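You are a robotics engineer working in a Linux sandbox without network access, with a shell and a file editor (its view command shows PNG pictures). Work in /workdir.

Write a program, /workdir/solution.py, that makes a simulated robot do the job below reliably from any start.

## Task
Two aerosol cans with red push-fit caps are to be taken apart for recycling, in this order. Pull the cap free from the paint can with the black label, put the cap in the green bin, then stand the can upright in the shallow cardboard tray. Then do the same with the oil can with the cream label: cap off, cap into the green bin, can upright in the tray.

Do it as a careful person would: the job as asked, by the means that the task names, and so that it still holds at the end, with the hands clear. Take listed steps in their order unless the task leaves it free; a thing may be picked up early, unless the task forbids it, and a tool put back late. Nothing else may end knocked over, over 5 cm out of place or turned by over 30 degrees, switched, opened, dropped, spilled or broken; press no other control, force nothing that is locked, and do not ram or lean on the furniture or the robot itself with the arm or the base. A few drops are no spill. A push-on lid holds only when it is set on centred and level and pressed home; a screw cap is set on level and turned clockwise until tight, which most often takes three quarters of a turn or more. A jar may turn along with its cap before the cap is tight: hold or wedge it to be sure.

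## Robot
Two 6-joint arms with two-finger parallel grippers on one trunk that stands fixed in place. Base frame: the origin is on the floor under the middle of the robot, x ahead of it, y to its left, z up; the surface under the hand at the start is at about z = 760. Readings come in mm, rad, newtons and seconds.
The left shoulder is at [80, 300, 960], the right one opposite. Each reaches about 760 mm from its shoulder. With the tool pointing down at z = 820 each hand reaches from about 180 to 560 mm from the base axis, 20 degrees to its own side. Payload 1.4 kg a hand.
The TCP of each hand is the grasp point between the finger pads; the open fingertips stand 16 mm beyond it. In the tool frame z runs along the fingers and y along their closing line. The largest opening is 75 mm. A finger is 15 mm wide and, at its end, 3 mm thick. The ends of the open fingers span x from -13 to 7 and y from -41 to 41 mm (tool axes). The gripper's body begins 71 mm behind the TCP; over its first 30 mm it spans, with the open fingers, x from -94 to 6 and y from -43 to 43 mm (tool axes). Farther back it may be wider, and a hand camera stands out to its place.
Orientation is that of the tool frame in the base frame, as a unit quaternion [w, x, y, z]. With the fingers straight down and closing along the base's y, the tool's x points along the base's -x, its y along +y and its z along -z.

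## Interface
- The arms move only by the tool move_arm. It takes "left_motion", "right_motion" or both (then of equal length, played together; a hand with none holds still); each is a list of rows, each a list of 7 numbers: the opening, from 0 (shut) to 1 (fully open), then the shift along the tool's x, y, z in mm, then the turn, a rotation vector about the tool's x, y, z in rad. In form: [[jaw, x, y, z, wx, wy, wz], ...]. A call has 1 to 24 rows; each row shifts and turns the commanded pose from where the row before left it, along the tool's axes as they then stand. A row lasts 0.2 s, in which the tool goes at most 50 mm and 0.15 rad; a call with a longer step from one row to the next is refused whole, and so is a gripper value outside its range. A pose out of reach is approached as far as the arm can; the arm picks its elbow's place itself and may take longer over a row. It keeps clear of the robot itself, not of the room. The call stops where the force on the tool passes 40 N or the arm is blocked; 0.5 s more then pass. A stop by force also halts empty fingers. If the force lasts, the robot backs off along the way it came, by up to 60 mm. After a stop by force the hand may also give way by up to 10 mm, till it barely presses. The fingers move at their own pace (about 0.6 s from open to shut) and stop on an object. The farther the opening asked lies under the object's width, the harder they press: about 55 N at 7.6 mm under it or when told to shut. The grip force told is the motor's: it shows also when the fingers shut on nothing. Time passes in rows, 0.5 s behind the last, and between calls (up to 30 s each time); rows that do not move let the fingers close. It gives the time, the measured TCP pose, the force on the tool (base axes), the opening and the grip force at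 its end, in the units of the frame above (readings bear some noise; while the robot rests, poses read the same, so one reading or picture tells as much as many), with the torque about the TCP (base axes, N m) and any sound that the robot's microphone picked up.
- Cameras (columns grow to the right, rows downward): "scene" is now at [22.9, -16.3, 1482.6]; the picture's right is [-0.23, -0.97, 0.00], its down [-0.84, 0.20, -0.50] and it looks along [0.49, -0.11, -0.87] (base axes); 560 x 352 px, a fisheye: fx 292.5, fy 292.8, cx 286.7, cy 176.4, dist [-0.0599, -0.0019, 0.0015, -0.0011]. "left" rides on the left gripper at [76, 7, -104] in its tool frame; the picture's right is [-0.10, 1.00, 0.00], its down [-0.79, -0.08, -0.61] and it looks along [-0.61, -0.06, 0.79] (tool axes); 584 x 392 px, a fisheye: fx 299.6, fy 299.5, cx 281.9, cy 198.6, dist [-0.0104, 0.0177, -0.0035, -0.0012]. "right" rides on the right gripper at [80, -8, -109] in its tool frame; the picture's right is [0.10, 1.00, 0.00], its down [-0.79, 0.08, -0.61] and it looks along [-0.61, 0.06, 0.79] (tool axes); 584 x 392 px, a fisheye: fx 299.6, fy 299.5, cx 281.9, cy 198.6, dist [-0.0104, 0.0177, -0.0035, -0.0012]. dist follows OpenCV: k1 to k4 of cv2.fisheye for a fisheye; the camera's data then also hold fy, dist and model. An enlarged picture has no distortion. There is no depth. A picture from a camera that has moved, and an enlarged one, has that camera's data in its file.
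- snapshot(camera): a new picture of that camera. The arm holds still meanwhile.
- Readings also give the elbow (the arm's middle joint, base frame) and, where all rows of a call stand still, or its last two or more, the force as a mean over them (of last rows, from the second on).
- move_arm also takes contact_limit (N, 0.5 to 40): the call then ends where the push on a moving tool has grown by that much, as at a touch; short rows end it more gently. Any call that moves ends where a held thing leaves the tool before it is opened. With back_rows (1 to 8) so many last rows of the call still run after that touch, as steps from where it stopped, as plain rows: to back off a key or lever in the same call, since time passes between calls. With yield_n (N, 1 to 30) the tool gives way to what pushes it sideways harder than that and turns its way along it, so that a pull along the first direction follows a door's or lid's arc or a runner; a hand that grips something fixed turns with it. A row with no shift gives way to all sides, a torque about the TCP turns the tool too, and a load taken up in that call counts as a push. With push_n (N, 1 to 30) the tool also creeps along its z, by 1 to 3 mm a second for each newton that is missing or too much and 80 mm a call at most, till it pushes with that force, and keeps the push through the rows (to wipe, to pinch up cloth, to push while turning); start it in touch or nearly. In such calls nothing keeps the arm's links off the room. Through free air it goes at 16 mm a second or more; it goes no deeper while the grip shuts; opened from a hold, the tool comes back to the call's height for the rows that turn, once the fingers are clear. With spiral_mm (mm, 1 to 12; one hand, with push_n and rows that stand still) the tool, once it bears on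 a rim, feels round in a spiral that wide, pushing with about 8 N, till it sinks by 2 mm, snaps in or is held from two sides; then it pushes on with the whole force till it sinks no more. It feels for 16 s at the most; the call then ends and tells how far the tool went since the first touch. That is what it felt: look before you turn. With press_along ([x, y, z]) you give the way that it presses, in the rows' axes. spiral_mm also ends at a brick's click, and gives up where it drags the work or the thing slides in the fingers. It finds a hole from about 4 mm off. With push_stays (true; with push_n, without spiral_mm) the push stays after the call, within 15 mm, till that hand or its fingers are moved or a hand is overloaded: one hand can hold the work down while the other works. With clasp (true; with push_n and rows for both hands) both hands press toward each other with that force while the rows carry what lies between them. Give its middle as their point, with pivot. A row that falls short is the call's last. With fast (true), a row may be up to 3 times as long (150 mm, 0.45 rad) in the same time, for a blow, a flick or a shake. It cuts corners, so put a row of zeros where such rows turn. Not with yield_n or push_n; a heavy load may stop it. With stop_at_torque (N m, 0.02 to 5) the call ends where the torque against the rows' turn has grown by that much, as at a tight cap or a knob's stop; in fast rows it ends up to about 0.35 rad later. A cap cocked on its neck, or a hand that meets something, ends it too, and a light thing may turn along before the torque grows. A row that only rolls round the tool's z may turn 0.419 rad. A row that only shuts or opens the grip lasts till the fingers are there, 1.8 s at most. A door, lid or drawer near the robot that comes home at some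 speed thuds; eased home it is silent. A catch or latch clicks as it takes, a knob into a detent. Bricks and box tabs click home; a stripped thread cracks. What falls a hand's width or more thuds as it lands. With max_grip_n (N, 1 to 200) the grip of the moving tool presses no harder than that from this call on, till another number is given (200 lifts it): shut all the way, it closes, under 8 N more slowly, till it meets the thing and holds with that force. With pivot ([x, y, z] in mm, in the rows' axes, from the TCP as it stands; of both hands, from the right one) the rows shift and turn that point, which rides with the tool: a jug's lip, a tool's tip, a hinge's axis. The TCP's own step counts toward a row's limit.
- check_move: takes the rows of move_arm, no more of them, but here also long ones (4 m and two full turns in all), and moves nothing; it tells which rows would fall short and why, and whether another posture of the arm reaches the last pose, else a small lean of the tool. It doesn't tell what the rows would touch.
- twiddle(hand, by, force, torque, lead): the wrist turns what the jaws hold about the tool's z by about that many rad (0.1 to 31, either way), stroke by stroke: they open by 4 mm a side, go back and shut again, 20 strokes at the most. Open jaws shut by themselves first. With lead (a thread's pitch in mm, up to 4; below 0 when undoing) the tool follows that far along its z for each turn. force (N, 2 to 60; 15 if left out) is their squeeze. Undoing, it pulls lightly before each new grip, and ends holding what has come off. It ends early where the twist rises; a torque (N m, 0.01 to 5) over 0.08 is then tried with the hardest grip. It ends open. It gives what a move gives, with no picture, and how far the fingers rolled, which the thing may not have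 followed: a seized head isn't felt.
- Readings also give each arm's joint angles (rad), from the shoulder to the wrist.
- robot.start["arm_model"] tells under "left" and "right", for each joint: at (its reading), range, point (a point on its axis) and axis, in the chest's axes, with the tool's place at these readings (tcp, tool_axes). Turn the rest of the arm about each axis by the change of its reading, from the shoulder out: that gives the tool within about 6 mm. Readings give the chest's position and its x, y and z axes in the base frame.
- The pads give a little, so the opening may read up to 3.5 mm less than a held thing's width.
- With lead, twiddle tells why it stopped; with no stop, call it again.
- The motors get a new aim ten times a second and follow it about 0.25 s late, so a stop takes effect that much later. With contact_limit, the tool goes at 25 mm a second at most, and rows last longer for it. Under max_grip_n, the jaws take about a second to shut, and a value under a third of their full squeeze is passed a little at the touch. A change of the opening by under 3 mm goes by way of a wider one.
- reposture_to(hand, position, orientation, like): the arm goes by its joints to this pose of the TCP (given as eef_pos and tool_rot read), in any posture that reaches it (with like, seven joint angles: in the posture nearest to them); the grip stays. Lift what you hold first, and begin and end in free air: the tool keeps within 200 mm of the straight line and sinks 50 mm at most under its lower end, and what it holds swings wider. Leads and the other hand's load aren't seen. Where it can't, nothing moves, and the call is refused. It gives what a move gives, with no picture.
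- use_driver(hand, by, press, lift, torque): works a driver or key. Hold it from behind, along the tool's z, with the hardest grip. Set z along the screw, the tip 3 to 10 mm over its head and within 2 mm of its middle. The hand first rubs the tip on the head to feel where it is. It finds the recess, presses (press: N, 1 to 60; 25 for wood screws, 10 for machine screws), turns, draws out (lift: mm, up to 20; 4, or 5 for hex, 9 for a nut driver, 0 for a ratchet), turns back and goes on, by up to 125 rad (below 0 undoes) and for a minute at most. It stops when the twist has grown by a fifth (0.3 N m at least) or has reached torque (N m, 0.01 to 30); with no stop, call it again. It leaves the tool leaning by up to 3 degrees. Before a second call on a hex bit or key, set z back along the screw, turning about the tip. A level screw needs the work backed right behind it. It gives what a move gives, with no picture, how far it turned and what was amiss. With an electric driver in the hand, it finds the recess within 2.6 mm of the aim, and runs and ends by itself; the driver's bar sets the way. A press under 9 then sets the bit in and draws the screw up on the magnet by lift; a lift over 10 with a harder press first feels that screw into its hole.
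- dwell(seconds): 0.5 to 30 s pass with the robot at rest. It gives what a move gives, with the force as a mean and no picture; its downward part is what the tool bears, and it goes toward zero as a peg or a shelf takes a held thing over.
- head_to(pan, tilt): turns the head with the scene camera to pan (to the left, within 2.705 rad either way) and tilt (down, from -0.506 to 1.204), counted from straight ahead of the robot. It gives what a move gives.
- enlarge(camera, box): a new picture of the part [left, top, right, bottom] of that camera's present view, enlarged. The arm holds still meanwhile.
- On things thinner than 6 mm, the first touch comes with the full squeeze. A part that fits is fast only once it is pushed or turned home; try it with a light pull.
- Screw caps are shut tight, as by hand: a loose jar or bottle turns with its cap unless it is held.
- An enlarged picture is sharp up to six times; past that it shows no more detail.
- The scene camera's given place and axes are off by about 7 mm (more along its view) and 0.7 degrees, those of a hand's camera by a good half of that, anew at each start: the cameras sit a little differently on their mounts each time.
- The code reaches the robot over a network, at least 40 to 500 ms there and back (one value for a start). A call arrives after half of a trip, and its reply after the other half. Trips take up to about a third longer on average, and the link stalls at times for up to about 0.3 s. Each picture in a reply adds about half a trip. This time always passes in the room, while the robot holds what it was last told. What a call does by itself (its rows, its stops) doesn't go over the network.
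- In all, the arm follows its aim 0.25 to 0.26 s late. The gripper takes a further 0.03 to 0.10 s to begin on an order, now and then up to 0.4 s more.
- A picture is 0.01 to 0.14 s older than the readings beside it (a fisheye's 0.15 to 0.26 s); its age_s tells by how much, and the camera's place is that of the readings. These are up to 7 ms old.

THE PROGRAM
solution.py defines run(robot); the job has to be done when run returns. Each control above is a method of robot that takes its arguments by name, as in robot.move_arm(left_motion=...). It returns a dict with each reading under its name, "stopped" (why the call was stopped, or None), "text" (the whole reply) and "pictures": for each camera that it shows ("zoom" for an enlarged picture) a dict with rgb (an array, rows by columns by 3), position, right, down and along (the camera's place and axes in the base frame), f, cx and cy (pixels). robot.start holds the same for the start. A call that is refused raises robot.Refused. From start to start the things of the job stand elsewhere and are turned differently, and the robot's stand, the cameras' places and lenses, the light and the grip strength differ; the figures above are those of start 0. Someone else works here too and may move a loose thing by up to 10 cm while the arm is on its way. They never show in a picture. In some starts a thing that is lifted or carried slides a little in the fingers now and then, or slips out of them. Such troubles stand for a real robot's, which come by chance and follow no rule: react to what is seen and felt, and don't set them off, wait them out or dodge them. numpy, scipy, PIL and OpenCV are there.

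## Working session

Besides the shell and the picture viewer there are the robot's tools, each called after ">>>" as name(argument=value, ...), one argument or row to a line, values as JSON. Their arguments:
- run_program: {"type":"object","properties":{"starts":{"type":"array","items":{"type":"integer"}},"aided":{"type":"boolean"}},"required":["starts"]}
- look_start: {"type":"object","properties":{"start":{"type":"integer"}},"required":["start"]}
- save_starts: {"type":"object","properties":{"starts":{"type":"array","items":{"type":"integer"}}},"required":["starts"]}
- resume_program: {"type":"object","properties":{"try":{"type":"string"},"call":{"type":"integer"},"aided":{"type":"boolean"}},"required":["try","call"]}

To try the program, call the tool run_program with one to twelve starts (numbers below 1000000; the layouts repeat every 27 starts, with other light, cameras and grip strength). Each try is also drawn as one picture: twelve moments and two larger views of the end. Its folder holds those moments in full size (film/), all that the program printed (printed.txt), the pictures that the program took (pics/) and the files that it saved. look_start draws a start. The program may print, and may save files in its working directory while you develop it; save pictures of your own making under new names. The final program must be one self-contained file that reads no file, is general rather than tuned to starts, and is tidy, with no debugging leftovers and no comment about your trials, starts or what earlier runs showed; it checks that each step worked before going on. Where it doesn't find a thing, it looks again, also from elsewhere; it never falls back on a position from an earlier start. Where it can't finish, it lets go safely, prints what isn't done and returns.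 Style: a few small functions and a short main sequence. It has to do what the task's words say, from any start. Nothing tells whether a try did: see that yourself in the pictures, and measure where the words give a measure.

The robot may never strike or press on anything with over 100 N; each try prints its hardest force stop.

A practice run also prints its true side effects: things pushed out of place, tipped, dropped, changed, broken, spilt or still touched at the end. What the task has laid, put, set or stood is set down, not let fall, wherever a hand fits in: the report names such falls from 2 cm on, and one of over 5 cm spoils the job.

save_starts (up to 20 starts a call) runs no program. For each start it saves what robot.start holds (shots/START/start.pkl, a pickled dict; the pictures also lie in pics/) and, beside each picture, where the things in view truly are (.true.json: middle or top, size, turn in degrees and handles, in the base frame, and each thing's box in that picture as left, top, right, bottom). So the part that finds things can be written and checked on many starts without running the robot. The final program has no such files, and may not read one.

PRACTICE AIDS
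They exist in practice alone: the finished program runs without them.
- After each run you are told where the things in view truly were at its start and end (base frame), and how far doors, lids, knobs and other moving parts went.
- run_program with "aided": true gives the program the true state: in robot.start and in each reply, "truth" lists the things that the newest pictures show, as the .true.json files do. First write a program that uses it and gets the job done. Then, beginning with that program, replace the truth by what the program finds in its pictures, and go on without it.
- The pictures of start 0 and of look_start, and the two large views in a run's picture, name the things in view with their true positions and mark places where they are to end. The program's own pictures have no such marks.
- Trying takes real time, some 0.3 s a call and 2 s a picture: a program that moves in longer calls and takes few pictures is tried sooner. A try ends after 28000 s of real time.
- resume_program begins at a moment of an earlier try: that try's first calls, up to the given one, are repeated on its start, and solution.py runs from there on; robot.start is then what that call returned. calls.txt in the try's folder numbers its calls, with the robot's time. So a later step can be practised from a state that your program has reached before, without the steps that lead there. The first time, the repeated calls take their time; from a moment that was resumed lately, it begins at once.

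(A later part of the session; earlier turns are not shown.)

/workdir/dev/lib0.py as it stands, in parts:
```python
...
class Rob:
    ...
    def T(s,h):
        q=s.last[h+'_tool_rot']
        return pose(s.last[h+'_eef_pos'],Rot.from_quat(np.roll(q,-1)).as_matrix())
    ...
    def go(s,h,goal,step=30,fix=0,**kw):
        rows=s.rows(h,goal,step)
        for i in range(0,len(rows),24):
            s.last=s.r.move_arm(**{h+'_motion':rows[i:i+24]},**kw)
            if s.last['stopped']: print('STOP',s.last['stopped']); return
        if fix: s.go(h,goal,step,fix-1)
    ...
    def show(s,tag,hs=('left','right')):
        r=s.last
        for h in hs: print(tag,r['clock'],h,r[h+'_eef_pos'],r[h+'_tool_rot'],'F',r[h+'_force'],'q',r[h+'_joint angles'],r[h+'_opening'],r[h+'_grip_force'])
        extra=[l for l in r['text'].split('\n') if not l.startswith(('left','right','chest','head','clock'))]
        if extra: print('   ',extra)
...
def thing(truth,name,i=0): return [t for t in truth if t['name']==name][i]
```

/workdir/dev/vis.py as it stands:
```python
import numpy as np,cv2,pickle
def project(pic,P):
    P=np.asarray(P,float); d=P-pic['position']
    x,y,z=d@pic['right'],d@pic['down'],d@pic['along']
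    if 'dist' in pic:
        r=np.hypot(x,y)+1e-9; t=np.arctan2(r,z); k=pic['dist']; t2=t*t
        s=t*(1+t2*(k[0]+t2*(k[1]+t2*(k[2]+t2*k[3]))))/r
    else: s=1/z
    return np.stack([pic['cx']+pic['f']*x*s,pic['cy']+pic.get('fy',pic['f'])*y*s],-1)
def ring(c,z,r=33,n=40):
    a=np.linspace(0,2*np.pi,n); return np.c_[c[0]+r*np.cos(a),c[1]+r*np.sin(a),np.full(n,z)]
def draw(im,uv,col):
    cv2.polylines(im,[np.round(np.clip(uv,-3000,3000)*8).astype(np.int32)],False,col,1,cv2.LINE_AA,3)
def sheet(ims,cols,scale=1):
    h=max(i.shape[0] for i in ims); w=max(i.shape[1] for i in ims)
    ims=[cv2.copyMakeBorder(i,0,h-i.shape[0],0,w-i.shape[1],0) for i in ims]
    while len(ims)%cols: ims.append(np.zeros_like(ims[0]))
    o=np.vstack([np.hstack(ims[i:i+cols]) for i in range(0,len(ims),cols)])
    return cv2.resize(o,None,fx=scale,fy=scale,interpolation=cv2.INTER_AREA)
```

View /workdir/pics/a.png

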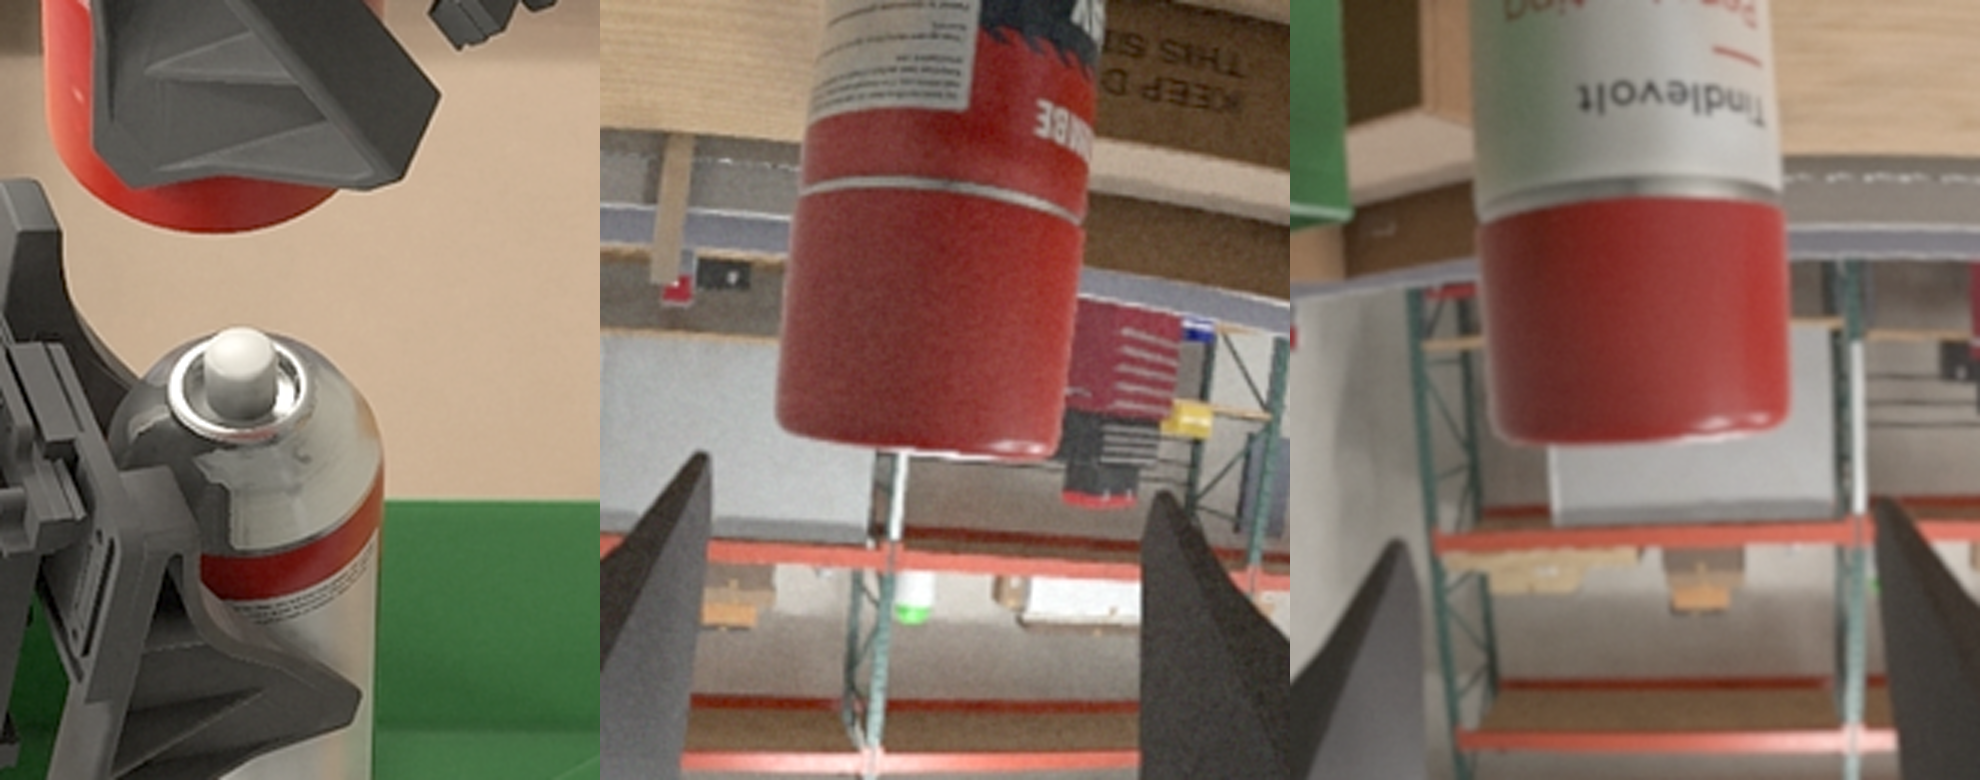

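```bash
cd /workdir/dev; cat > p1_head.py <<'E'
"""Pulls the caps off two aerosol cans, bins the caps and stands the cans in the tray.

Lengths are in mm and angles in rad, in the base frame. A pose is a 4 x 4 matrix, and most
functions also take whole stacks of poses. The pose of a can or cap has its origin in the middle
of the foot and its z along the axis.
"""
from dataclasses import dataclass

import cv2
import numpy as np
from scipy.spatial.transform import Rotation

TABLE = 760.0
RADIUS = 33.0
BIN = np.array([235.0, 150.0, 125.0])
TRAY = np.array([385.0, 385.0, 72.0])
BIN_FLOOR, TRAY_FLOOR = TABLE + 4, TABLE + 7
HANDS = ("left", "right")
UP = np.array([0.0, 0.0, 1.0])
rng = np.random.default_rng(0)


class Trouble(Exception):
    """A step did not work out; the scene has to be looked at anew."""


# ---------------------------------------------------------------- poses

def vec(x, y, z):
    return np.stack(np.broadcast_arrays(x, y, z), -1).astype(float)


def shift(x=0.0, y=0.0, z=0.0):
    offset = vec(x, y, z)
    pose = np.tile(np.eye(4), offset.shape[:-1] + (1, 1))
    pose[..., :3, 3] = offset
    return pose


def turn(axis, angle):
    i, j = {"x": (1, 2), "y": (2, 0), "z": (0, 1)}[axis]
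    pose = np.tile(np.eye(4), np.shape(angle) + (1, 1))
    pose[..., i, i] = pose[..., j, j] = np.cos(angle)
    pose[..., j, i] = np.sin(angle)
    pose[..., i, j] = -np.sin(angle)
    return pose


def aim(heading, pitch):
    """A tool that points toward a heading and down by a pitch, its jaws level."""
    return turn("z", heading) @ turn("y", np.pi / 2 + pitch)


def carry(pose, points):
    """Points (n, 3) given in a frame, or in each of a stack of frames, in the base frame."""
    return points @ np.swapaxes(pose[..., :3, :3], -1, -2) + pose[..., None, :3, 3]


def inverse(pose):
    return np.linalg.inv(pose)


def norm(vectors):
    return np.sqrt((vectors * vectors).sum(-1))


def grid(*axes):
    """All combinations of the values, one flat array for each axis."""
    return [a.ravel() for a in np.meshgrid(*axes, indexing="ij")]

E
cat > p2_vision.py <<'E'

# ---------------------------------------------------------------- pictures

def project(picture, points):
    """Pixel columns and rows at which points show."""
    axes = np.stack([picture["right"], picture["down"], picture["along"]], 1)
    x, y, z = np.moveaxis(((points - picture["position"]) @ axes).astype(np.float32), -1, 0)
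    off = np.sqrt(x * x + y * y) + 1e-6
    if "dist" in picture:
        angle = np.arctan2(off, z)
        scale = angle * np.polyval([*picture["dist"][::-1], 1], angle * angle) / off
    else:
        scale = 1 / np.maximum(z, 1e-3)
    return np.stack([picture["cx"] + picture["f"] * x * scale,
                     picture["cy"] + picture.get("fy", picture["f"]) * y * scale], -1)


def on_level(picture, mask, level):
    """The points at a height that the pixels of a mask show, as far as they are within reach."""
    rows, columns = np.nonzero(mask)
    x = (columns - picture["cx"]) / picture["f"]
    y = (rows - picture["cy"]) / picture["fy"]
    angle = off = np.hypot(x, y) + 1e-9
    for _ in range(6):
        angle = off / np.polyval([*picture["dist"][::-1], 1], angle * angle)
    rays = vec(x * np.sin(angle) / off, y * np.sin(angle) / off, np.cos(angle))
    rays = rays @ np.stack([picture["right"], picture["down"], picture["along"]])
    rays = rays[rays[:, 2] < -0.2]
    points = picture["position"] + rays * (level - picture["position"][2]) / rays[:, 2:]
    return points[norm(points[:, :2]) < 1400]


def sample(image, pixels):
    pixels = np.asarray(pixels, np.float32)
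    flat = pixels.reshape(-1, pixels.shape[-2], 2)
    values = np.concatenate([cv2.remap(image, flat[i:i + 30000], None, cv2.INTER_LINEAR)
                             for i in range(0, len(flat), 30000)])
    return values.reshape(pixels.shape[:-1] + image.shape[2:])


def tint(picture, colour):
    """How much each pixel has of a colour, from 0 to 1."""
    rgb = cv2.GaussianBlur(picture["rgb"].astype(np.float32), (0, 0), 0.7)
    r, g, b = np.moveaxis(rgb, -1, 0)
    total = r + g + b + 30
    if colour == "red":
        level = (np.minimum(r - g, r - 2 * g + b) / total - 0.04) / 0.25
    elif colour == "green":
        level = ((g - np.maximum(r, b)) / total - 0.01) / 0.12
    elif colour == "brown":
        level = (np.minimum(r - g, 1.5 * (g - b)) / total - 0.02) / 0.05
    else:
        level = 1 - np.log(total / 60) / 2.5
    return np.clip(level, 0, 1)


def largest_patch(mask):
    count, labels, stats, _ = cv2.connectedComponentsWithStats(mask.astype(np.uint8))
    if count < 2:
        return mask
    return labels == 1 + np.argmax(stats[1:, cv2.CC_STAT_AREA])


def edge_maps(picture, colour, hidden):
    """For each pixel, the direction of any edge and the direction in which a colour grows."""
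    image = cv2.GaussianBlur(np.log(picture["rgb"].astype(np.float32) + 20), (0, 0), 0.8)
    image = 2 * image - 1.4 * image.mean(-1, keepdims=True)
    gy, gx = np.gradient(image, axis=(0, 1))
    strength = np.sqrt((gx * gx + gy * gy).sum(-1))
    weight = 1 / (strength * strength + 0.05 ** 2) * (0.6 + np.minimum(strength, 0.4))
    cy, cx = np.gradient(tint(picture, colour))
    maps = np.dstack([(gx * gx - gy * gy).sum(-1) * weight, 2 * (gx * gy).sum(-1) * weight, cx, cy])
    if hidden is not None:
        maps[hidden] = 0
    return maps


def outline_scores(picture, maps, outline, trials):
    """How well outlines lie on edges. An outline is points, their outward directions as
    directions along it, and the weights of plain edges and of the colour's edge at each."""
    points, tangents, plain, coloured = outline(trials)
    pixels = project(picture, points)
    along = project(picture, points + tangents) - pixels
    along /= norm(along)[..., None] + 1e-9
    nx, ny = along[..., 1], -along[..., 0]
    seen = sample(maps, pixels)
    edge = seen[..., 0] * (nx * nx - ny * ny) + seen[..., 1] * 2 * nx * ny
    inward = seen[..., 2] * nx + seen[..., 3] * ny
    return (plain * edge + coloured * 5 * inward).mean(-1)


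def fit(picture, outline, seeds, spread, colour, hidden=None, blur=4.0, prior=None):
    """The parameters whose outline fits best, searched from coarse to fine, and their score."""
    maps = edge_maps(picture, colour, hidden)
    trials, rounds = np.asarray(seeds, float), 9
    for stage in np.linspace(0, 1, rounds):
        sigma = blur * (0.6 / blur) ** stage
        soft = cv2.GaussianBlur(maps, (0, 0), sigma) * np.hypot(sigma, 1.3) / 1.43
        scores = np.concatenate([outline_scores(picture, soft, outline, trials[i:i + 1500])
                                 for i in range(0, len(trials), 1500)])
        order = np.argsort(-scores + (prior(trials) if prior else 0))
        best, score = trials[order[0]], scores[order[0]]
        elite = trials[order[:int(60 - 55 * stage)]]
        noise = rng.normal(size=(500, len(spread))) * rng.uniform(0.3, 1, (500, 1))
        offspring = elite[rng.integers(len(elite), size=500)] + noise * spread * 0.08 ** stage
        trials = np.vstack([elite, offspring])
    return best, float(score)


# ---------------------------------------------------------------- outlines

def join(*parts):
    """One outline from parts (points, tangents, plain weight, colour weight)."""
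    return [np.concatenate([np.broadcast_to(part[i], part[0].shape[:3 if i < 2 else 2])
                            for part in parts], 1) for i in range(4)]


def line(start, end, count, plain, coloured):
    steps = (np.arange(count)[:, None] + 0.5) / count
    run = (end - start)[:, None]
    return start[:, None] + steps * run, run / norm(run)[..., None], plain, coloured


def box_outline(eye, places, size, coloured):
    """An open box at places (x, y, yaw): its rim, the lower edges of its walls and its corners."""
    poses = shift(places[:, 0], places[:, 1], TABLE) @ turn("z", places[:, 2])
    corners = np.array([[1, -1, 1], [1, 1, 1], [-1, 1, 1], [-1, -1, 1]]) * size * [0.5, 0.5, 1]
    rim = carry(poses, corners - np.sign(corners) * [2, 2, 0])
    foot = carry(poses, corners * [1, 1, 0] - np.sign(corners) * [3, 3, 0])
    outer = np.cross(np.roll(rim, -1, 1) - rim, eye - rim)[..., 2:] < 0
    parts = []
    for i in range(4):
        j, near, side = (i + 1) % 4, outer[:, i], 1.0 * outer[:, i] - outer[:, i - 1]
        parts += [line(rim[:, i], rim[:, j], 12, 1.0, coloured * ~near),
                  line(foot[:, i], foot[:, j], 10, np.where(near | (not coloured), 0.7, 0), coloured * near),
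                  line(rim[:, i], foot[:, i], 4, 0.3 + 0.5 * abs(side), coloured * side)]
    return join(*parts)


def round_outline(eye, poses, sides, rings):
    """A body of revolution. Sides are (radius, height, radius, height, points, red); rings are
    (radius, height, kind, points, red), of the kinds "top", "foot", "band" and "cup"."""
    axis, foot = poses[:, :3, 2], poses[:, :3, 3]
    above = ((eye - foot) * axis).sum(-1)
    front = eye - foot - above[:, None] * axis
    distance = norm(front) + 1e-6
    front, across = front / distance[:, None], np.cross(axis, front) / distance[:, None]
    graze = np.arccos(np.minimum(RADIUS / distance, 1))[:, None]

    def spoke(angle):
        return np.cos(angle)[..., None] * front[:, None] + np.sin(angle)[..., None] * across[:, None]

    def at(radius, height, angle):
        return (foot + height * axis)[:, None] + radius * spoke(angle)

    parts = []
    for r0, h0, r1, h1, count, red in sides:
        parts += [line(at(r0, h0, graze)[:, 0], at(r1, h1, graze)[:, 0], count, 1.0, red),
                  line(at(r1, h1, -graze)[:, 0], at(r0, h0, -graze)[:, 0], count, 1.0, red)]
    for radius, height, kind, count, red in rings:
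        higher = (above > height)[:, None]
        far = {"top": higher, "foot": ~higher}.get(kind, np.zeros_like(higher))
        span = np.pi if kind == "cup" else 0.9 * np.where(far, np.pi - graze, graze)
        angle = np.pi * far + span * np.linspace(-1, 1, count)
        sense = np.where(far != (kind == "top"), -1, 1)[..., None]
        parts.append((at(radius, height, angle), sense * spoke(angle + np.pi / 2),
                      1.0 * higher if kind == "cup" else 1.0, red))
    return join(*parts)
E
cat > t_scene.py <<'E'
exec(open('p1_head.py').read()+open('p2_vision.py').read())
import pickle,json,time,sys
from vis import sheet
def dots(im,p,outline,x,col,S=1):
    o=outline(x[None])
    for uv,w in zip(project(p,o[0])[0],o[2][0]+abs(o[3][0])):
        if w>0: cv2.circle(im,tuple(np.round(((uv+.5)*S-.5)*4).astype(int)),4,col,-1,cv2.LINE_AA,2)
def capped(rim,top): return [(33,0,33,rim,14,0),(33,rim,32,top-3,8,1)],[(33,1,'foot',8,0),(33,rim,'band',8,.5),(31,top-1,'top',12,1)]
ims=[]
for s in range(27):
    p=pickle.load(open(f'../shots/{s}/start.pkl','rb'))['pictures']['scene']; eye=p['position']
    th={t['name']:t for t in json.load(open(f'../shots/{s}/pics/000_scene.true.json'))['things']}
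    im=cv2.resize(p['rgb'][:,:,::-1],None,fx=2,fy=2); t0=time.time()
    pts=on_level(p,largest_patch(tint(p,'green')>.5),TABLE+70); c=np.median(pts,0)
    ob=lambda x:box_outline(eye,x,BIN,1)
    x,sc=fit(p,ob,np.c_[rng.normal(c[:2],20,(1500,2)),rng.uniform(0,np.pi,1500)],[10,10,.1],'green'); dots(im,p,ob,x,(0,255,255),2)
    t=th.get('parts bin') or th.get('bin green'); out=f'{s} bin {sc:.2f}'
    if t: out+=f" {(x[:2]-(t.get('centre') or t['top'])[:2]).round()} {(np.degrees(x[2])-t['yaw'])%180-90:.0f}"
    pts=on_level(p,largest_patch(tint(p,'brown')>.5),TABLE+30)
    ot=lambda x:box_outline(eye,x,TRAY,0)
    x,sc=fit(p,ot,np.c_[pts[rng.integers(len(pts),size=12000),:2],rng.uniform(0,np.pi/2,12000)],[15,15,.08],'dark'); dots(im,p,ot,x,(255,0,255),2)
    t=th['small cardboard tray']; out+=f" | tray {sc:.2f} {(x[:2]-t['centre'][:2]).round()} {(np.degrees(x[2])-t['yaw']+45)%90-45:.0f}"
    for name,rim,top in(('spray can',147,199),('penetrating oil can',130,176)):
        if name not in th: continue
        oc=lambda x:round_outline(eye,shift(x[:,0],x[:,1],TABLE+x[:,2]),*capped(rim,top))
        c=th[name]['centre']
        x,sc=fit(p,oc,rng.normal([c[0],c[1],0],[30,30,3],(800,3)),[8,8,3],'red',blur=2.5); dots(im,p,oc,x,(0,255,0),2)
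        out+=f" | {sc:.2f} {(x-[c[0],c[1],0]).round()}"
    print(out,f'{time.time()-t0:.1f}s'); ims.append(im)
cv2.imwrite('../pics/a.png',sheet([ims[i][20:560,120:1000] for i in (3,13,18,23)],2))
E
python3 t_scene.py
```

```text
0 bin 0.85 [19. -0.] 1 | tray 0.39 [19. -1.] 1 | 1.36 [ 26.  -5. -10.] | 0.47 [ 26.  14. -11.] 0.6s
1 bin 0.64 [19. 13.] 0 | tray 0.18 [ 86. 510.] -24 | 1.33 [ 21.  10. -10.] | 1.12 [ 27.  21. -13.] 0.6s
2 bin 0.83 [ 4. -4.] 0 | tray 0.43 [ 6. -9.] -1 | 1.34 [ 1. -1.  7.] | 1.15 [ 20.   1. -11.] 0.6s
3 bin 0.88 [14.  4.] -1 | tray 0.43 [14.  2.] -1 | 1.39 [16. -0. -9.] | 1.14 [ 27.   8. -14.] 0.5s
4 bin 0.71 [21. -6.] 1 | tray 0.40 [28.  3.] -1 | 1.37 [ 18. -11.   1.] | 0.37 [-76. -65.  -4.] 0.6s
5 bin 0.92 [5. 7.] 2 | tray 0.22 [ 53. 385.] 1 | 1.45 [ 21.  -5. -20.] | 1.00 [ 15.  13. -18.] 0.6s
6 bin 0.92 [ 1. -3.] 2 | tray 0.32 [ 2. -4.] 1 | 1.21 [-1.  0.  4.] | 1.21 [  8.  10. -10.] 0.5s
7 bin 0.56 [-1. -7.] 0 | tray 0.12 [396.  67.] -34 | 1.41 [ 14.  -7. -13.] | 1.11 [ -0.   5. -12.] 0.6s
8 bin 0.66 [ 6. -9.] -0 | tray 0.41 [  6. -13.] -1 | 1.36 [ 10. -23. -14.] | 1.03 [ 21.  -4. -13.] 0.6s
9 bin 1.06 [10. -6.] -1 | tray 0.24 [-19. 377.] -0 | 1.44 [ 12. -12.  -7.] | 1.12 [ 19.   5. -15.] 0.6s
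10 bin 0.89 [-10.   3.] 0 | tray 0.37 [-14.   3.] -0 | 1.43 [ -1.  -5. -11.] | 0.99 [-10.   4.   2.] 0.6s
11 bin 0.84 [-3. -9.] -0 | tray 0.46 [ -3. -10.] 0 | 1.40 [  2. -12. -10.] | 0.26 [-5. 34. 10.] 0.6s
12 bin 0.98 [5. 5.] 1 | tray 0.37 [8. 3.] 1 | 1.44 [ 16.  -2. -15.] | 1.07 [ 14.  17. -11.] 0.6s
13 bin 0.96 [ 8. -1.] 1 | tray 0.47 [5. 6.] 1 | 1.44 [ 20. -10. -11.] | 0.93 [ 10.   7. -13.] 0.6s
14 bin 0.72 [-41. -29.] 0 | tray 0.38 [ 6. -1.] 2 | 1.18 [ 10.  -9. -12.] | 1.13 [  6.   2. -10.] 0.6s
15 bin 0.91 [11.  4.] 1 | tray 0.42 [6. 7.] 0 | 1.44 [16.  3. -7.] | 0.88 [ 15.   9. -13.] 0.6s
16 bin 0.65 [-33. -23.] 1 | tray 0.44 [12.  9.] 1 | 1.13 [12.  3. -3.] | 1.16 [ 21.  18. -11.] 0.6s
17 bin 0.89 [16.  0.] -0 | tray 0.19 [-105.  -39.] -1 | 1.30 [ 26.  -4. -15.] | 1.10 [ 23.   4. -11.] 0.6s
18 bin 0.84 [11.  7.] -1 | tray 0.35 [22.  5.] 0 | 1.30 [6. 7. 6.] | 1.14 [ 21.  12. -12.] 0.6s
19 bin 1.01 [2. 8.] -1 | tray 0.17 [102. 385.] -1 | 1.40 [  4.   6. -11.] | 1.05 [ 14.  11. -11.] 0.6s
20 bin 0.97 [14.  0.] -1 | tray 0.41 [12. -4.] -1 | 1.26 [ 16.   3. -10.] | 0.30 [14.  4. -3.] 0.6s
21 bin 0.75 [-21.  11.] 1 | tray 0.23 [ -56. -352.] -1 | 1.23 [-14.  19. -12.] | 0.18 [  3. -72.  -7.] 0.6s
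22 bin 1.00 [8. 5.] 1 | tray 0.19 [113. 374.] 1 | 1.38 [ 22. -12.  -8.] | 1.28 [ 13.  13. -11.] 0.6s
23 bin 0.76 [6. 1.] -0 | tray 0.50 [ 4. -6.] -1 | 1.36 [10. -7. -9.] | 1.09 [ 19.   8. -14.] 0.6s
24 bin 0.61 [  3. -10.] 0 | tray 0.39 [ 1. -3.] 1 | 0.90 [ 13. -13. -13.] | 1.01 [ 12.   0. -13.] 0.6s
25 bin 0.74 [ 8. -8.] 0 | tray 0.41 [ 6. -7.] -1 | 1.37 [ 16. -10. -15.] | 0.82 [ 17.  -4. -11.] 0.6s
26 bin 0.71 [  5. -10.] 0 | tray 0.46 [ 4. -8.] 0 | 1.46 [ 15. -21. -13.] | 1.20 [ 15.   3. -15.] 0.6s
```

View /workdir/pics/a.png

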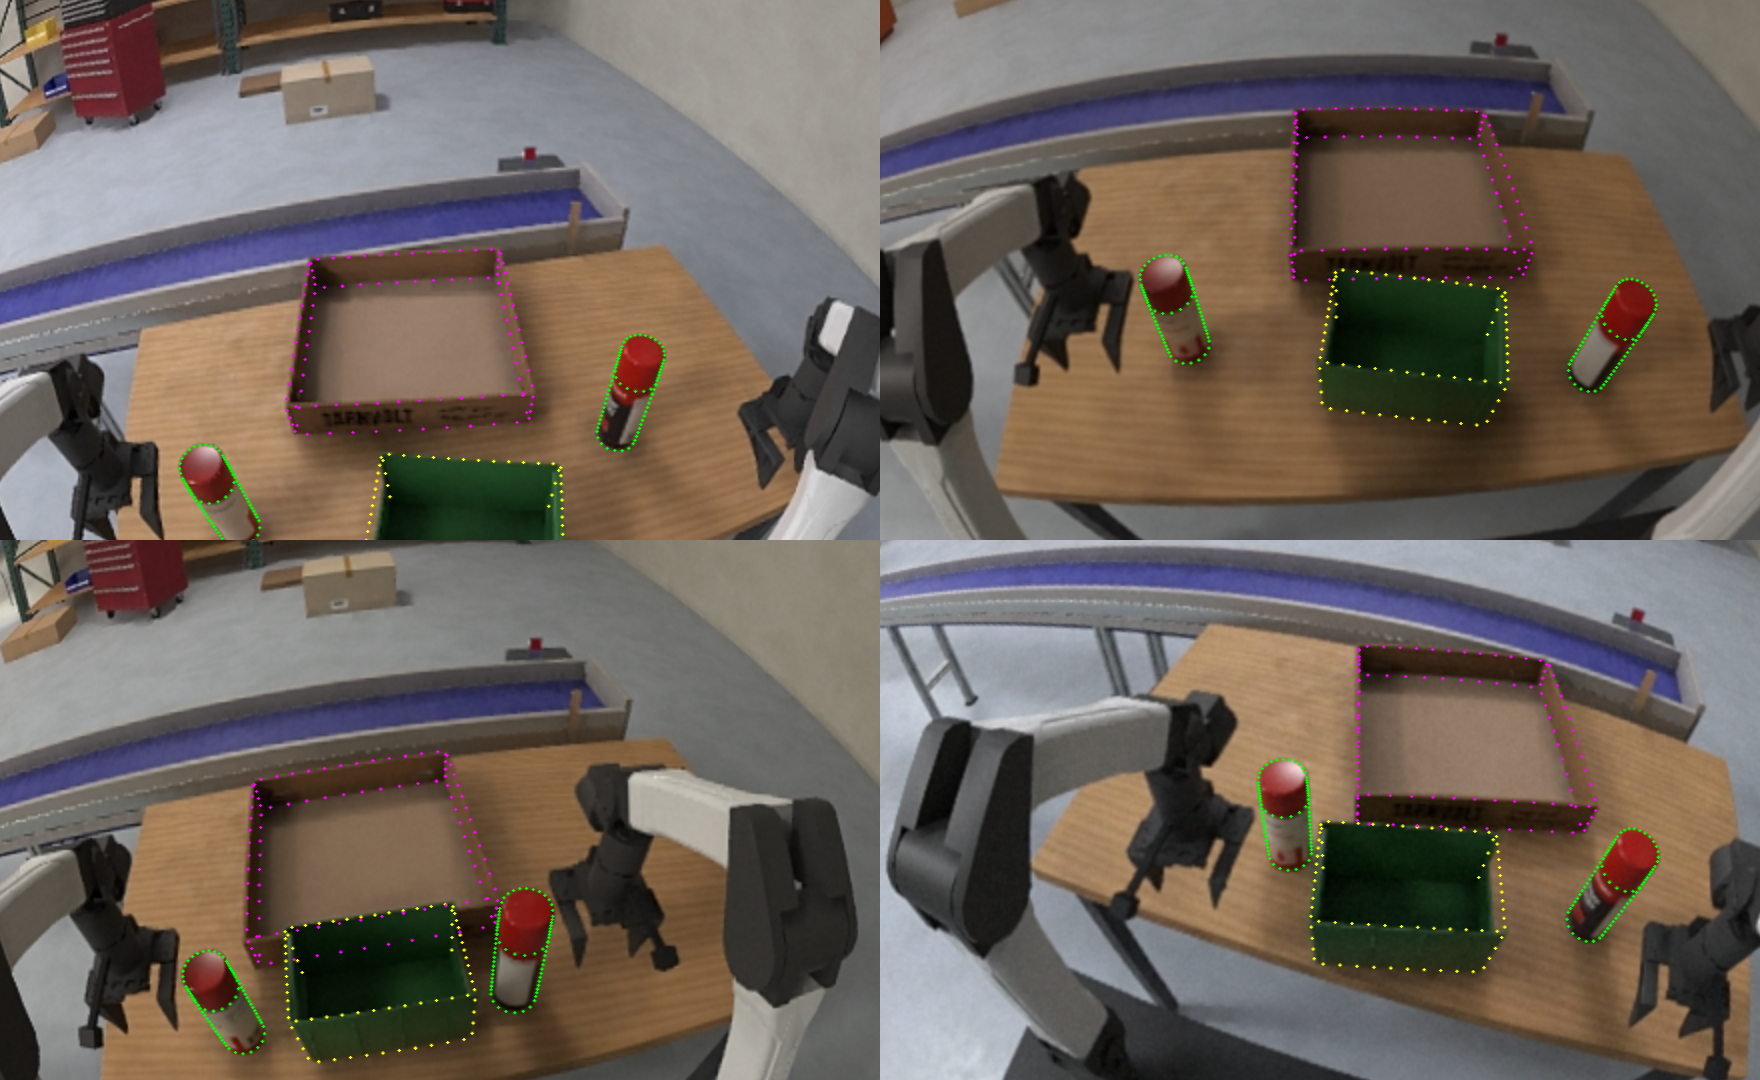

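```bash
cd /workdir/dev; cat > p3_world.py <<'E'

# ---------------------------------------------------------------- the things

@dataclass
class Solid:
    """A box with rounded corners on the foot of its pose; hollow if it has a wall."""
    pose: np.ndarray
    half: tuple
    radius: float
    height: float
    wall: float = 0.0

    def distances(self, points):
        """Signed distances from its side and from its ends."""
        local = (points - self.pose[:3, 3]) @ self.pose[:3, :3]
        x, y = abs(local[..., 0]) - self.half[0], abs(local[..., 1]) - self.half[1]
        side = np.hypot(np.maximum(x, 0), np.maximum(y, 0)) + np.minimum(np.maximum(x, y), 0)
        return side - self.radius, abs(local[..., 2] - self.height / 2) - self.height / 2

    def gap(self, points):
        side, end = self.distances(points)
        if self.wall:
            side = abs(side + self.wall / 2) - self.wall / 2
        return np.hypot(np.maximum(side, 0), np.maximum(end, 0)) + np.minimum(np.maximum(side, end), 0)

    def depth(self, points):
        """How far inside its walls points lie."""
        return -self.distances(points)[0] - self.wall


@dataclass
class Balls:
    centres: np.ndarray
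    radii: np.ndarray

    def gap(self, points):
        squares = (points * points).sum(-1)[..., None] - 2 * points @ self.centres.T
        return (np.sqrt(abs(squares + (self.centres ** 2).sum(-1))) - self.radii).min(-1)


@dataclass(eq=False)
class Thing:
    """A can ("capped" or "bare") or a loose "cap". Rim is the height of its straight wall."""
    name: str
    kind: str
    rim: float
    height: float
    pose: np.ndarray = None

    def solid(self):
        return Solid(self.pose, (0, 0), RADIUS, self.height)

    def middle(self):
        return carry(self.pose, vec(0, 0, [self.height / 2]))[0]

    def upright(self):
        return self.pose[2, 2] > 0.9

    def hull(self):
        """Points on its surface, in its own frame."""
        angle, level = grid(np.arange(8) * np.pi / 4, np.linspace(0, self.height, 2 + int(self.height / 60)))
        return vec(RADIUS * np.cos(angle), RADIUS * np.sin(angle), level)


PLATE = Solid(shift(45, 0, 860), (125, 430), 0, 35)
POLE = Solid(shift(-45, 0, 890), (0, 0), 50, 700)


# ---------------------------------------------------------------- the arms
# A posture is (yaw, reach, height, pitch, swing, roll): where the last joint lies round the
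# arm's first axis, and how the hand is turned there.

MOUNT = {"left": shift(60, 300, 960), "right": shift(60, -300, 960)}
SHOULDER, UPPER_ARM, FOREARM, CRANK, WRIST = 20.0, 264.0, 252.3, 0.24, 73.8
HAND = shift(44, 0, 166.6)
JOINTS_LOW = np.array([-2.5, -1.48, 0.40, -1.50, -1.48, -2.0])
JOINTS_HIGH = np.array([2.5, 2.0, 2.98, 1.50, 1.48, 2.0])
FINGER = np.array([  # balls: x, z, the finger's thickness there, radius
    [0, 9, 5, 7], [-1, -8, 9, 8], [-15, -8, 8, 8], [-2, -25, 16, 9], [-17, -25, 16, 9], [-32, -25, 12, 9],
    [-6, -42, 26, 13], [-28, -42, 26, 13], [-50, -42, 24, 13],
    *[[x, -57, 31, 14] for x in (-7, -27, -47, -66, -85)]], float)
PALM = np.array([  # balls: x, y, z, radius
    *[[x, y, -76, 12] for x in (-85, -58, -32, -6) for y in (-33, 0, 33)],
    [-44, 0, -105, 32], [-44, 0, -135, 32], [-44, 0, -166, 36],
    [10, 0, -118, 11], [35, 0, -118, 11], [60, 0, -118, 12], [87, 0, -116, 22]], float)


def posture_of(hand, tool):
    last = inverse(MOUNT[hand]) @ tool @ inverse(HAND)
    x, y, height = np.moveaxis(last[..., :3, 3], -1, 0)
    yaw = np.arctan2(y, x)
    axes = turn("z", -yaw) @ last
    pitch = np.arctan2(axes[..., 0, 2], axes[..., 2, 2]) % (2 * np.pi)
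    swing = np.arcsin(np.clip(axes[..., 1, 2], -1, 1))
    roll = np.arctan2(axes[..., 1, 0], axes[..., 1, 1])
    return np.stack([yaw, np.hypot(x, y), height, pitch, swing, roll], -1)


def tool_at(hand, posture):
    yaw, reach, height, pitch, swing, roll = np.moveaxis(posture, -1, 0)
    return (MOUNT[hand] @ turn("z", yaw) @ shift(reach, 0, height) @ turn("y", pitch)
            @ turn("x", -swing) @ turn("z", roll) @ HAND)


def joints_at(posture):
    yaw, reach, height, pitch, swing, roll = np.moveaxis(posture, -1, 0)
    out, up = reach - SHOULDER - WRIST * np.sin(pitch), height - WRIST * np.cos(pitch)
    cosine = (out ** 2 + up ** 2 - UPPER_ARM ** 2 - FOREARM ** 2) / (2 * UPPER_ARM * FOREARM)
    bend = np.arccos(np.clip(cosine, -1, 1))
    lift = np.arctan2(out, up) - np.arctan2(FOREARM * np.sin(bend), UPPER_ARM + FOREARM * np.cos(bend))
    return np.stack([yaw, lift, bend + CRANK, pitch - lift - bend - CRANK, swing, roll], -1)


def slack(posture):
    """How far the joints are from their ends; below zero where the arm can't go."""
    joints = joints_at(posture)
    return np.minimum(joints - JOINTS_LOW, JOINTS_HIGH - joints).min(-1)


def arm_balls(hand, posture):
    """Balls that cover the open hand, the wrist and the forearm."""
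    x, z, thickness, radius = FINGER.T
    y = 37.5 + thickness - radius
    local = np.vstack([vec(x, y, z), vec(x, -y, z), PALM[:, :3]])
    yaw, reach, height, pitch = np.moveaxis(posture, -1, 0)[:4]
    plane = MOUNT[hand] @ turn("z", yaw)
    wrist = carry(plane @ shift(reach, 0, height) @ turn("y", pitch), vec([-55, 0], 0, [-5, -WRIST]))
    elbow = carry(plane @ shift(SHOULDER) @ turn("y", joints_at(posture)[..., 1]), vec(0, 0, [UPPER_ARM]))
    forearm = wrist[..., 1:, :] + np.linspace(0.25, 1, 4)[:, None] * (elbow - wrist[..., 1:, :])
    return Balls(np.concatenate([carry(tool_at(hand, posture), local), wrist, forearm], -2),
                 np.concatenate([radius, radius, PALM[:, 3], [42, 42], [45] * 4]))


def clearance(hand, posture, solids, load=None):
    """The least gap between the arm, with the points of its load, and the table or a solid."""
    balls = arm_balls(hand, posture)
    points, radii = balls.centres, balls.radii
    gap = (points[..., 2] - TABLE - radii).min(-1)
    if load is not None:
        points = np.concatenate([points, carry(tool_at(hand, posture), load)], -2)
        radii = np.concatenate([radii, np.zeros(len(load))])
    for solid in [PLATE, POLE, Solid(MOUNT[hand] @ shift(z=-70), (0, 0), 50, 110), *solids]:
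        gap = np.minimum(gap, (solid.gap(points) - radii).min(-1))
    return gap


def ease(hand, tools, solids, load=None, margin=12.0):
    """How easy poses are for an arm, up to 1; below zero they are out of reach or too tight."""
    posture = posture_of(hand, tools)
    result = np.minimum(slack(posture) / 0.2, 1)
    reached = result > 0
    room = (clearance(hand, posture[reached], solids, load) - margin) / 22
    result[reached] = np.minimum(result[reached], room) * (1 - 0.12 * posture[reached][:, 4] ** 2)
    return result
E
cat > p4_plan.py <<'E'

# ---------------------------------------------------------------- planning

HEADINGS = np.radians(np.arange(0, 360, 12))
STAND_OFF = shift(z=-75)


def grips(thing, holding=False):
    """Ways to grip a thing: tool poses in its frame, for a heading of zero, the best first.
    Holding leaves a can's cap free to be pulled."""
    if holding:
        ways = [(pitch, thing.rim - below) for pitch in (14, 20) for below in (35, 48)]
    elif thing.kind == "capped":
        ways = [(pitch, thing.height - 23) for pitch in (55, 45, 68, 35, 80, 25, 15)]
    else:
        ways = [(pitch, thing.rim - 22) for pitch in (35, 45, 25, 55, 15)]
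    return np.array([shift(z=height) @ aim(0, np.radians(pitch)) for pitch, height in ways])


def grasp_ease(hand, poses, ways, solids):
    """Tool poses for each pose of a thing, way to grip it and heading, and the ease of each."""
    tools = poses[..., None, None, :, :] @ turn("z", HEADINGS) @ ways[:, None]
    result = ease(hand, tools, solids)
    good = result > 0
    for back in (0.5, 1):
        result[good] = np.minimum(result[good], ease(hand, tools[good] @ shift(z=-75 * back), solids))
    return tools, result * (1 - 0.02 * np.arange(len(ways)))[:, None]


def best_index(values):
    return np.unravel_index(np.argmax(values), values.shape)


def plan_uncap(can, pose, pullers, solids):
    """(ease, puller, the holder's tool pose, the puller's) for a can that stands at a pose."""
    best = (0, None, None, None)
    for puller in pullers:
        holder = other(puller)
        holds, hold_ease = grasp_ease(holder, pose, grips(can, holding=True), solids)
        if hold_ease.max() <= best[0]:
            continue
        pulls, pull_ease = grasp_ease(puller, pose, grips(can), solids)
        pull_ease = np.minimum(pull_ease, ease(puller, shift(z=70) @ pulls, solids) + 0.3)
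        holds, hold_ease = holds[hold_ease > 0], hold_ease[hold_ease > 0]
        pulls, pull_ease = pulls[pull_ease > 0], pull_ease[pull_ease > 0]
        for i in np.argsort(-hold_ease)[:16]:
            if len(pulls) == 0 or min(hold_ease[i], pull_ease.max()) <= best[0]:
                break
            arm = arm_balls(holder, posture_of(holder, holds[i]))
            balls = arm_balls(puller, posture_of(puller, pulls))
            apart = ((arm.gap(balls.centres) - balls.radii).min(-1) - 8) / 14
            both = np.minimum(np.minimum(pull_ease, apart), hold_ease[i])
            if both.max() > best[0]:
                best = (both.max(), puller, holds[i], pulls[both.argmax()])
    return best


def plan_transfer(thing, pose, spots, solids):
    """For each spot, (ease, hand, tool pose at the thing, tool pose at the spot)."""
    plans = [(0, None, None, None)] * len(spots)
    for hand in HANDS:
        ways = grips(thing)
        picks, pick_ease = grasp_ease(hand, pose, ways, solids)
        usable = pick_ease.max(1) > 0
        if not usable.any():
            continue
        picks, pick_ease = picks[usable], pick_ease[usable]
        places, place_ease = grasp_ease(hand, spots, ways[usable], solids)
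        both = np.minimum(place_ease.max(2), pick_ease.max(1)) + 0.05 * place_ease.max(2)
        for i, way in enumerate(both.argmax(1)):
            if both[i, way] > plans[i][0] + 0.05:
                plans[i] = (both[i, way], hand, picks[way, pick_ease[way].argmax()],
                            places[i, way, place_ease[i, way].argmax()])
    return plans


def other(hand):
    return HANDS[hand == "left"]


def table_spots(table, boxes, solids):
    """Poses on the table at which a can stands free."""
    x, y = grid(np.arange(200, 800, 30), np.arange(-600, 601, 30))
    points = vec(x, y, TABLE + 10)
    free = np.array([cv2.pointPolygonTest(table, (float(a), float(b)), True) > 75 for a, b in zip(x, y)])
    for box in boxes:
        free &= box.depth(points) < 0
    for solid in solids:
        free &= solid.gap(points) > RADIUS + 25
    return shift(x[free], y[free], TABLE)


def tray_spots(tray, solids):
    x, y = grid(*[np.linspace(-132, 132, 11)] * 2)
    poses = shift(*carry(tray.pose, vec(x, y, TRAY_FLOOR - TABLE)).T)
    return poses[np.min([solid.gap(poses[:, :3, 3]) for solid in solids], 0) > RADIUS + 20]


def plan_bin(hand, cap, in_hand, bin_, solids, count=12000):
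    """Tool poses that put a held cap on the bin's floor, and the ease of each."""
    lean, toward = rng.uniform(0, 0.6, count), rng.uniform(-np.pi, np.pi, count)
    heading = rng.choice([-1, 1], count) * np.pi / 2 + rng.normal(0, 0.25, count)
    tools = (bin_.pose @ shift(rng.uniform(-70, 70, count), rng.uniform(-35, 35, count))
             @ turn("z", toward) @ turn("x", lean) @ aim(heading - toward, np.pi / 2))
    load = carry(in_hand, cap.hull())
    tools[:, 2, 3] += BIN_FLOOR - carry(tools, load)[..., 2].min(1)
    result = ease(hand, tools, solids, load, margin=4)
    for rise in (40, 80, 130):
        good = result > 0
        result[good] = np.minimum(result[good], ease(hand, shift(z=rise) @ tools[good], solids, load, margin=4))
    return tools, result
E
cat > t_plan.py <<'E'
exec(''.join(open(f).read() for f in('p1_head.py','p2_vision.py','p3_world.py','p4_plan.py')))
import pickle,json,time,sys
np.set_printoptions(precision=2,suppress=True,linewidth=160)
def layout(s):
    th={}
    for c in('scene','left','right'): th.update({t['name']:t for t in json.load(open(f'../shots/{s}/pics/000_{c}.true.json'))['things']})
    p=pickle.load(open(f'../shots/{s}/start.pkl','rb'))['pictures']['scene']
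    table=cv2.convexHull(on_level(p,largest_patch(tint(p,'brown')>.5),TABLE)[:,:2].astype(np.float32))
    if 'parts bin' in th: t=th['parts bin']; b=[*t['centre'][:2],np.radians(t['yaw']+90)]
    else:
        c=np.median(on_level(p,largest_patch(tint(p,'green')>.5),TABLE+70),0)
        b,_=fit(p,lambda x:box_outline(p['position'],x,BIN,1),np.c_[rng.normal(c[:2],20,(1500,2)),rng.uniform(0,np.pi,1500)],[10,10,.1],'green')
    t=th['small cardboard tray']
    bin_=Solid(shift(b[0],b[1],TABLE)@turn('z',b[2]),BIN[:2]/2,0,BIN[2],6)
    tray=Solid(shift(*t['centre'][:2],TABLE)@turn('z',np.radians(t['yaw'])),TRAY[:2]/2,0,TRAY[2],8)
    cans=[Thing('paint','capped',147,199,shift(*th['spray can']['centre'][:2],TABLE)),Thing('oil','capped',130,176,shift(*th['penetrating oil can']['centre'][:2],TABLE))]
    return table,bin_,tray,cans
def desc(hand,T): 
    c=posture_of(hand,T); return f"{hand[0]}(p{np.degrees(np.arcsin(-T[2,2])):.0f} s{np.degrees(c[4]):.0f})"
if __name__=='__main__':
  for s in range(27):
    table,bin_,tray,cans=layout(s); t0=time.time()
    cap=Thing('c','cap',48,51); ih=inverse(shift(z=28)@aim(0,np.radians(55)))
    be={h:plan_bin(h,cap,ih,bin_,[bin_,tray])[1].max() for h in HANDS}
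    out=f"{s} bin L{be['left']:.1f} R{be['right']:.1f}"
    pullers=[h for h in HANDS if be[h]>0.2]
    for can in cans:
        solids=[bin_,tray]+([cans[1].solid()] if can is cans[0] else [])
        u=plan_uncap(can,can.pose,pullers,solids); pose=can.pose
        out+=f" | {can.name} here {u[0]:.1f}"
        if u[0]<0.4:
            spots=table_spots(table,[bin_,tray],solids); tr=plan_transfer(can,can.pose,spots,solids)
            us=[plan_uncap(can,p,pullers,solids) if t[0]>0 else (0,) for p,t in zip(spots,tr)]
            q=np.array([min(a[0],b[0]) for a,b in zip(us,tr)]); d=norm(spots[:,:3,3]-can.pose[:3,3])
            i=np.argmax(np.minimum(q,0.7)-d/1500-(q<=0)); u=us[i]; pose=spots[i]
            out+=f" n{(q>0).sum()}/{(q>.5).sum()} q{q[i]:.1f} d{d[i]:.0f} {desc(tr[i][1],tr[i][2]) if q[i]>0 else ''}"
        if u[0]>0:
            out+=f" H{desc(other(u[1]),u[2])} P{desc(u[1],u[3])}"
            bare=Thing('b','bare',can.rim,can.height-18); tr=plan_transfer(bare,pose,tray_spots(tray,solids),solids); t=max(tr,key=lambda t:t[0])
            out+=f" tray {t[0]:.1f} {desc(t[1],t[3]) if t[0]>0 else ''}"
    print(out,f'{time.time()-t0:.0f}s')
E
python3 t_plan.py
```

```text
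0 bin L0.2 R0.3 | paint here 0.0 n2/0 q0.0 d96 r(p55 s0) Hr(p14 s74) Pl(p15 s-61) tray 1.0 r(p35 s1) | oil here 0.0 n0/0 q0.0 d8  5s
1 bin L0.2 R0.3 | paint here 0.0 n0/0 q0.0 d73  | oil here 0.0 n0/0 q0.0 d18  1s
2 bin L0.2 R0.2 | paint here 0.0 n2/0 q0.2 d403 r(p45 s1) Hr(p14 s-71) Pl(p80 s1) tray 1.0 r(p45 s9) | oil here 0.0 n0/0 q0.0 d13  5s
3 bin L0.3 R0.2 | paint here 0.0 n2/0 q0.0 d522 r(p55 s3) Hr(p14 s-71) Pl(p80 s3) tray 1.0 r(p35 s0) | oil here 0.0 n0/0 q0.0 d9  5s
4 bin L0.3 R0.3 | paint here 0.0 n26/0 q0.2 d39 l(p55 s-3) Hl(p14 s72) Pr(p80 s-2) tray 1.0 l(p35 s0) | oil here 0.0 n0/0 q0.0 d21  10s
5 bin L0.1 R0.3 | paint here 0.0 n6/0 q0.1 d611 r(p55 s3) Hl(p14 s-64) Pr(p55 s27) tray 1.0 r(p35 s-2) | oil here 0.0 n0/0 q0.0 d11  4s
6 bin L0.2 R0.2 | paint here 0.0 n2/0 q0.2 d433 r(p45 s5) Hr(p14 s-71) Pl(p80 s1) tray 1.0 r(p35 s1) | oil here 0.0 n0/0 q0.0 d14  2s
7 bin L0.3 R-0.8 | paint here 0.0 n2/0 q0.1 d180 l(p35 s3) Hr(p14 s60) Pl(p55 s-33) tray 1.0 l(p55 s-0) | oil here 0.0 n0/0 q0.0 d502  2s
8 bin L-0.0 R0.2 | paint here 0.0 n13/0 q0.1 d535 r(p55 s-1) Hl(p14 s-33) Pr(p55 s33) tray 0.8 r(p35 s1) | oil here 0.0 n0/0 q0.0 d17  6s
9 bin L0.2 R0.3 | paint here 0.0 n1/0 q0.0 d518 r(p55 s-2) Hl(p14 s-75) Pr(p35 s41) tray 0.6 r(p55 s1) | oil here 0.0 n0/0 q0.0 d27  3s
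10 bin L-0.0 R0.3 | paint here 0.0 n10/0 q0.1 d406 r(p55 s1) Hl(p14 s-9) Pr(p55 s35) tray 1.0 l(p35 s-2) | oil here 0.0 n0/0 q0.0 d16  5s
11 bin L0.2 R0.2 | paint here 0.0 n8/0 q0.2 d113 l(p45 s-0) Hl(p14 s72) Pr(p80 s-3) tray 1.0 r(p35 s1) | oil here 0.0 n0/0 q0.0 d47  6s
12 bin L0.3 R0.2 | paint here 0.0 n8/0 q0.2 d127 r(p55 s3) Hl(p14 s72) Pr(p80 s-2) tray 1.0 r(p35 s16) | oil here 0.0 n0/0 q0.0 d13  8s
13 bin L0.2 R0.3 | paint here 0.0 n12/0 q0.1 d465 r(p55 s3) Hl(p14 s-48) Pr(p55 s31) tray 0.7 r(p45 s1) | oil here 0.0 n0/0 q0.0 d11  4s
14 bin L0.3 R0.2 | paint here 0.0 n13/0 q0.1 d56 l(p55 s0) Hr(p14 s66) Pl(p55 s-27) tray 1.0 r(p45 s-0) | oil here 0.0 n0/0 q0.0 d9  3s
15 bin L0.2 R0.3 | paint here 0.0 n3/0 q0.2 d99 r(p55 s3) Hl(p14 s72) Pr(p80 s-2) tray 1.0 r(p35 s-0) | oil here 0.0 n0/0 q0.0 d12  4s
16 bin L0.2 R-0.0 | paint here 0.0 n17/0 q0.1 d25 l(p55 s-0) Hr(p14 s66) Pl(p55 s-27) tray 1.0 r(p45 s-0) | oil here 0.0 n0/0 q0.0 d10  3s
17 bin L0.2 R0.2 | paint here 0.0 n2/0 q0.0 d396 r(p45 s-3) Hl(p14 s-73) Pr(p15 s61) tray 1.0 l(p45 s4) | oil here 0.0 n0/0 q0.0 d54  3s
18 bin L0.3 R0.2 | paint here 0.0 n1/0 q0.0 d29 l(p45 s4) Hr(p14 s74) Pl(p15 s-61) tray 1.0 r(p35 s8) | oil here 0.0 n0/0 q0.0 d10  6s
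19 bin L0.3 R0.1 | paint here 0.0 n0/0 q0.0 d27  | oil here 0.0 n0/0 q0.0 d30  2s
20 bin L0.3 R0.2 | paint here 0.1 n3/0 q0.1 d44 l(p55 s3) Hr(p14 s72) Pl(p55 s-25) tray 1.0 r(p35 s0) | oil here 0.0 n0/0 q0.0 d13  3s
21 bin L0.2 R0.1 | paint here 0.0 n19/0 q0.1 d135 l(p45 s4) Hr(p14 s56) Pl(p55 s-31) tray 1.0 r(p35 s2) | oil here 0.0 n0/0 q0.0 d64  5s
22 bin L0.2 R0.2 | paint here 0.0 n3/0 q0.2 d181 r(p55 s-2) Hl(p14 s71) Pr(p80 s-1) tray 1.0 r(p35 s5) | oil here 0.0 n0/0 q0.0 d13  4s
23 bin L0.3 R0.2 | paint here 0.0 n5/0 q0.2 d67 r(p55 s1) Hl(p14 s71) Pr(p80 s-1) tray 1.0 l(p35 s-4) | oil here 0.0 n0/0 q0.0 d30  7s
24 bin L0.0 R0.2 | paint here 0.0 n0/0 q0.0 d42  | oil here 0.0 n0/0 q0.0 d13  3s
25 bin L0.2 R0.3 | paint here 0.0 n0/0 q0.0 d12  | oil here 0.0 n0/0 q0.0 d12  2s
26 bin L0.1 R0.3 | paint here 0.0 n11/0 q0.1 d364 r(p55 s1) Hl(p14 s-68) Pr(p55 s29) tray 0.9 r(p45 s-0) | oil here 0.0 n0/0 q0.0 d13  4s
```

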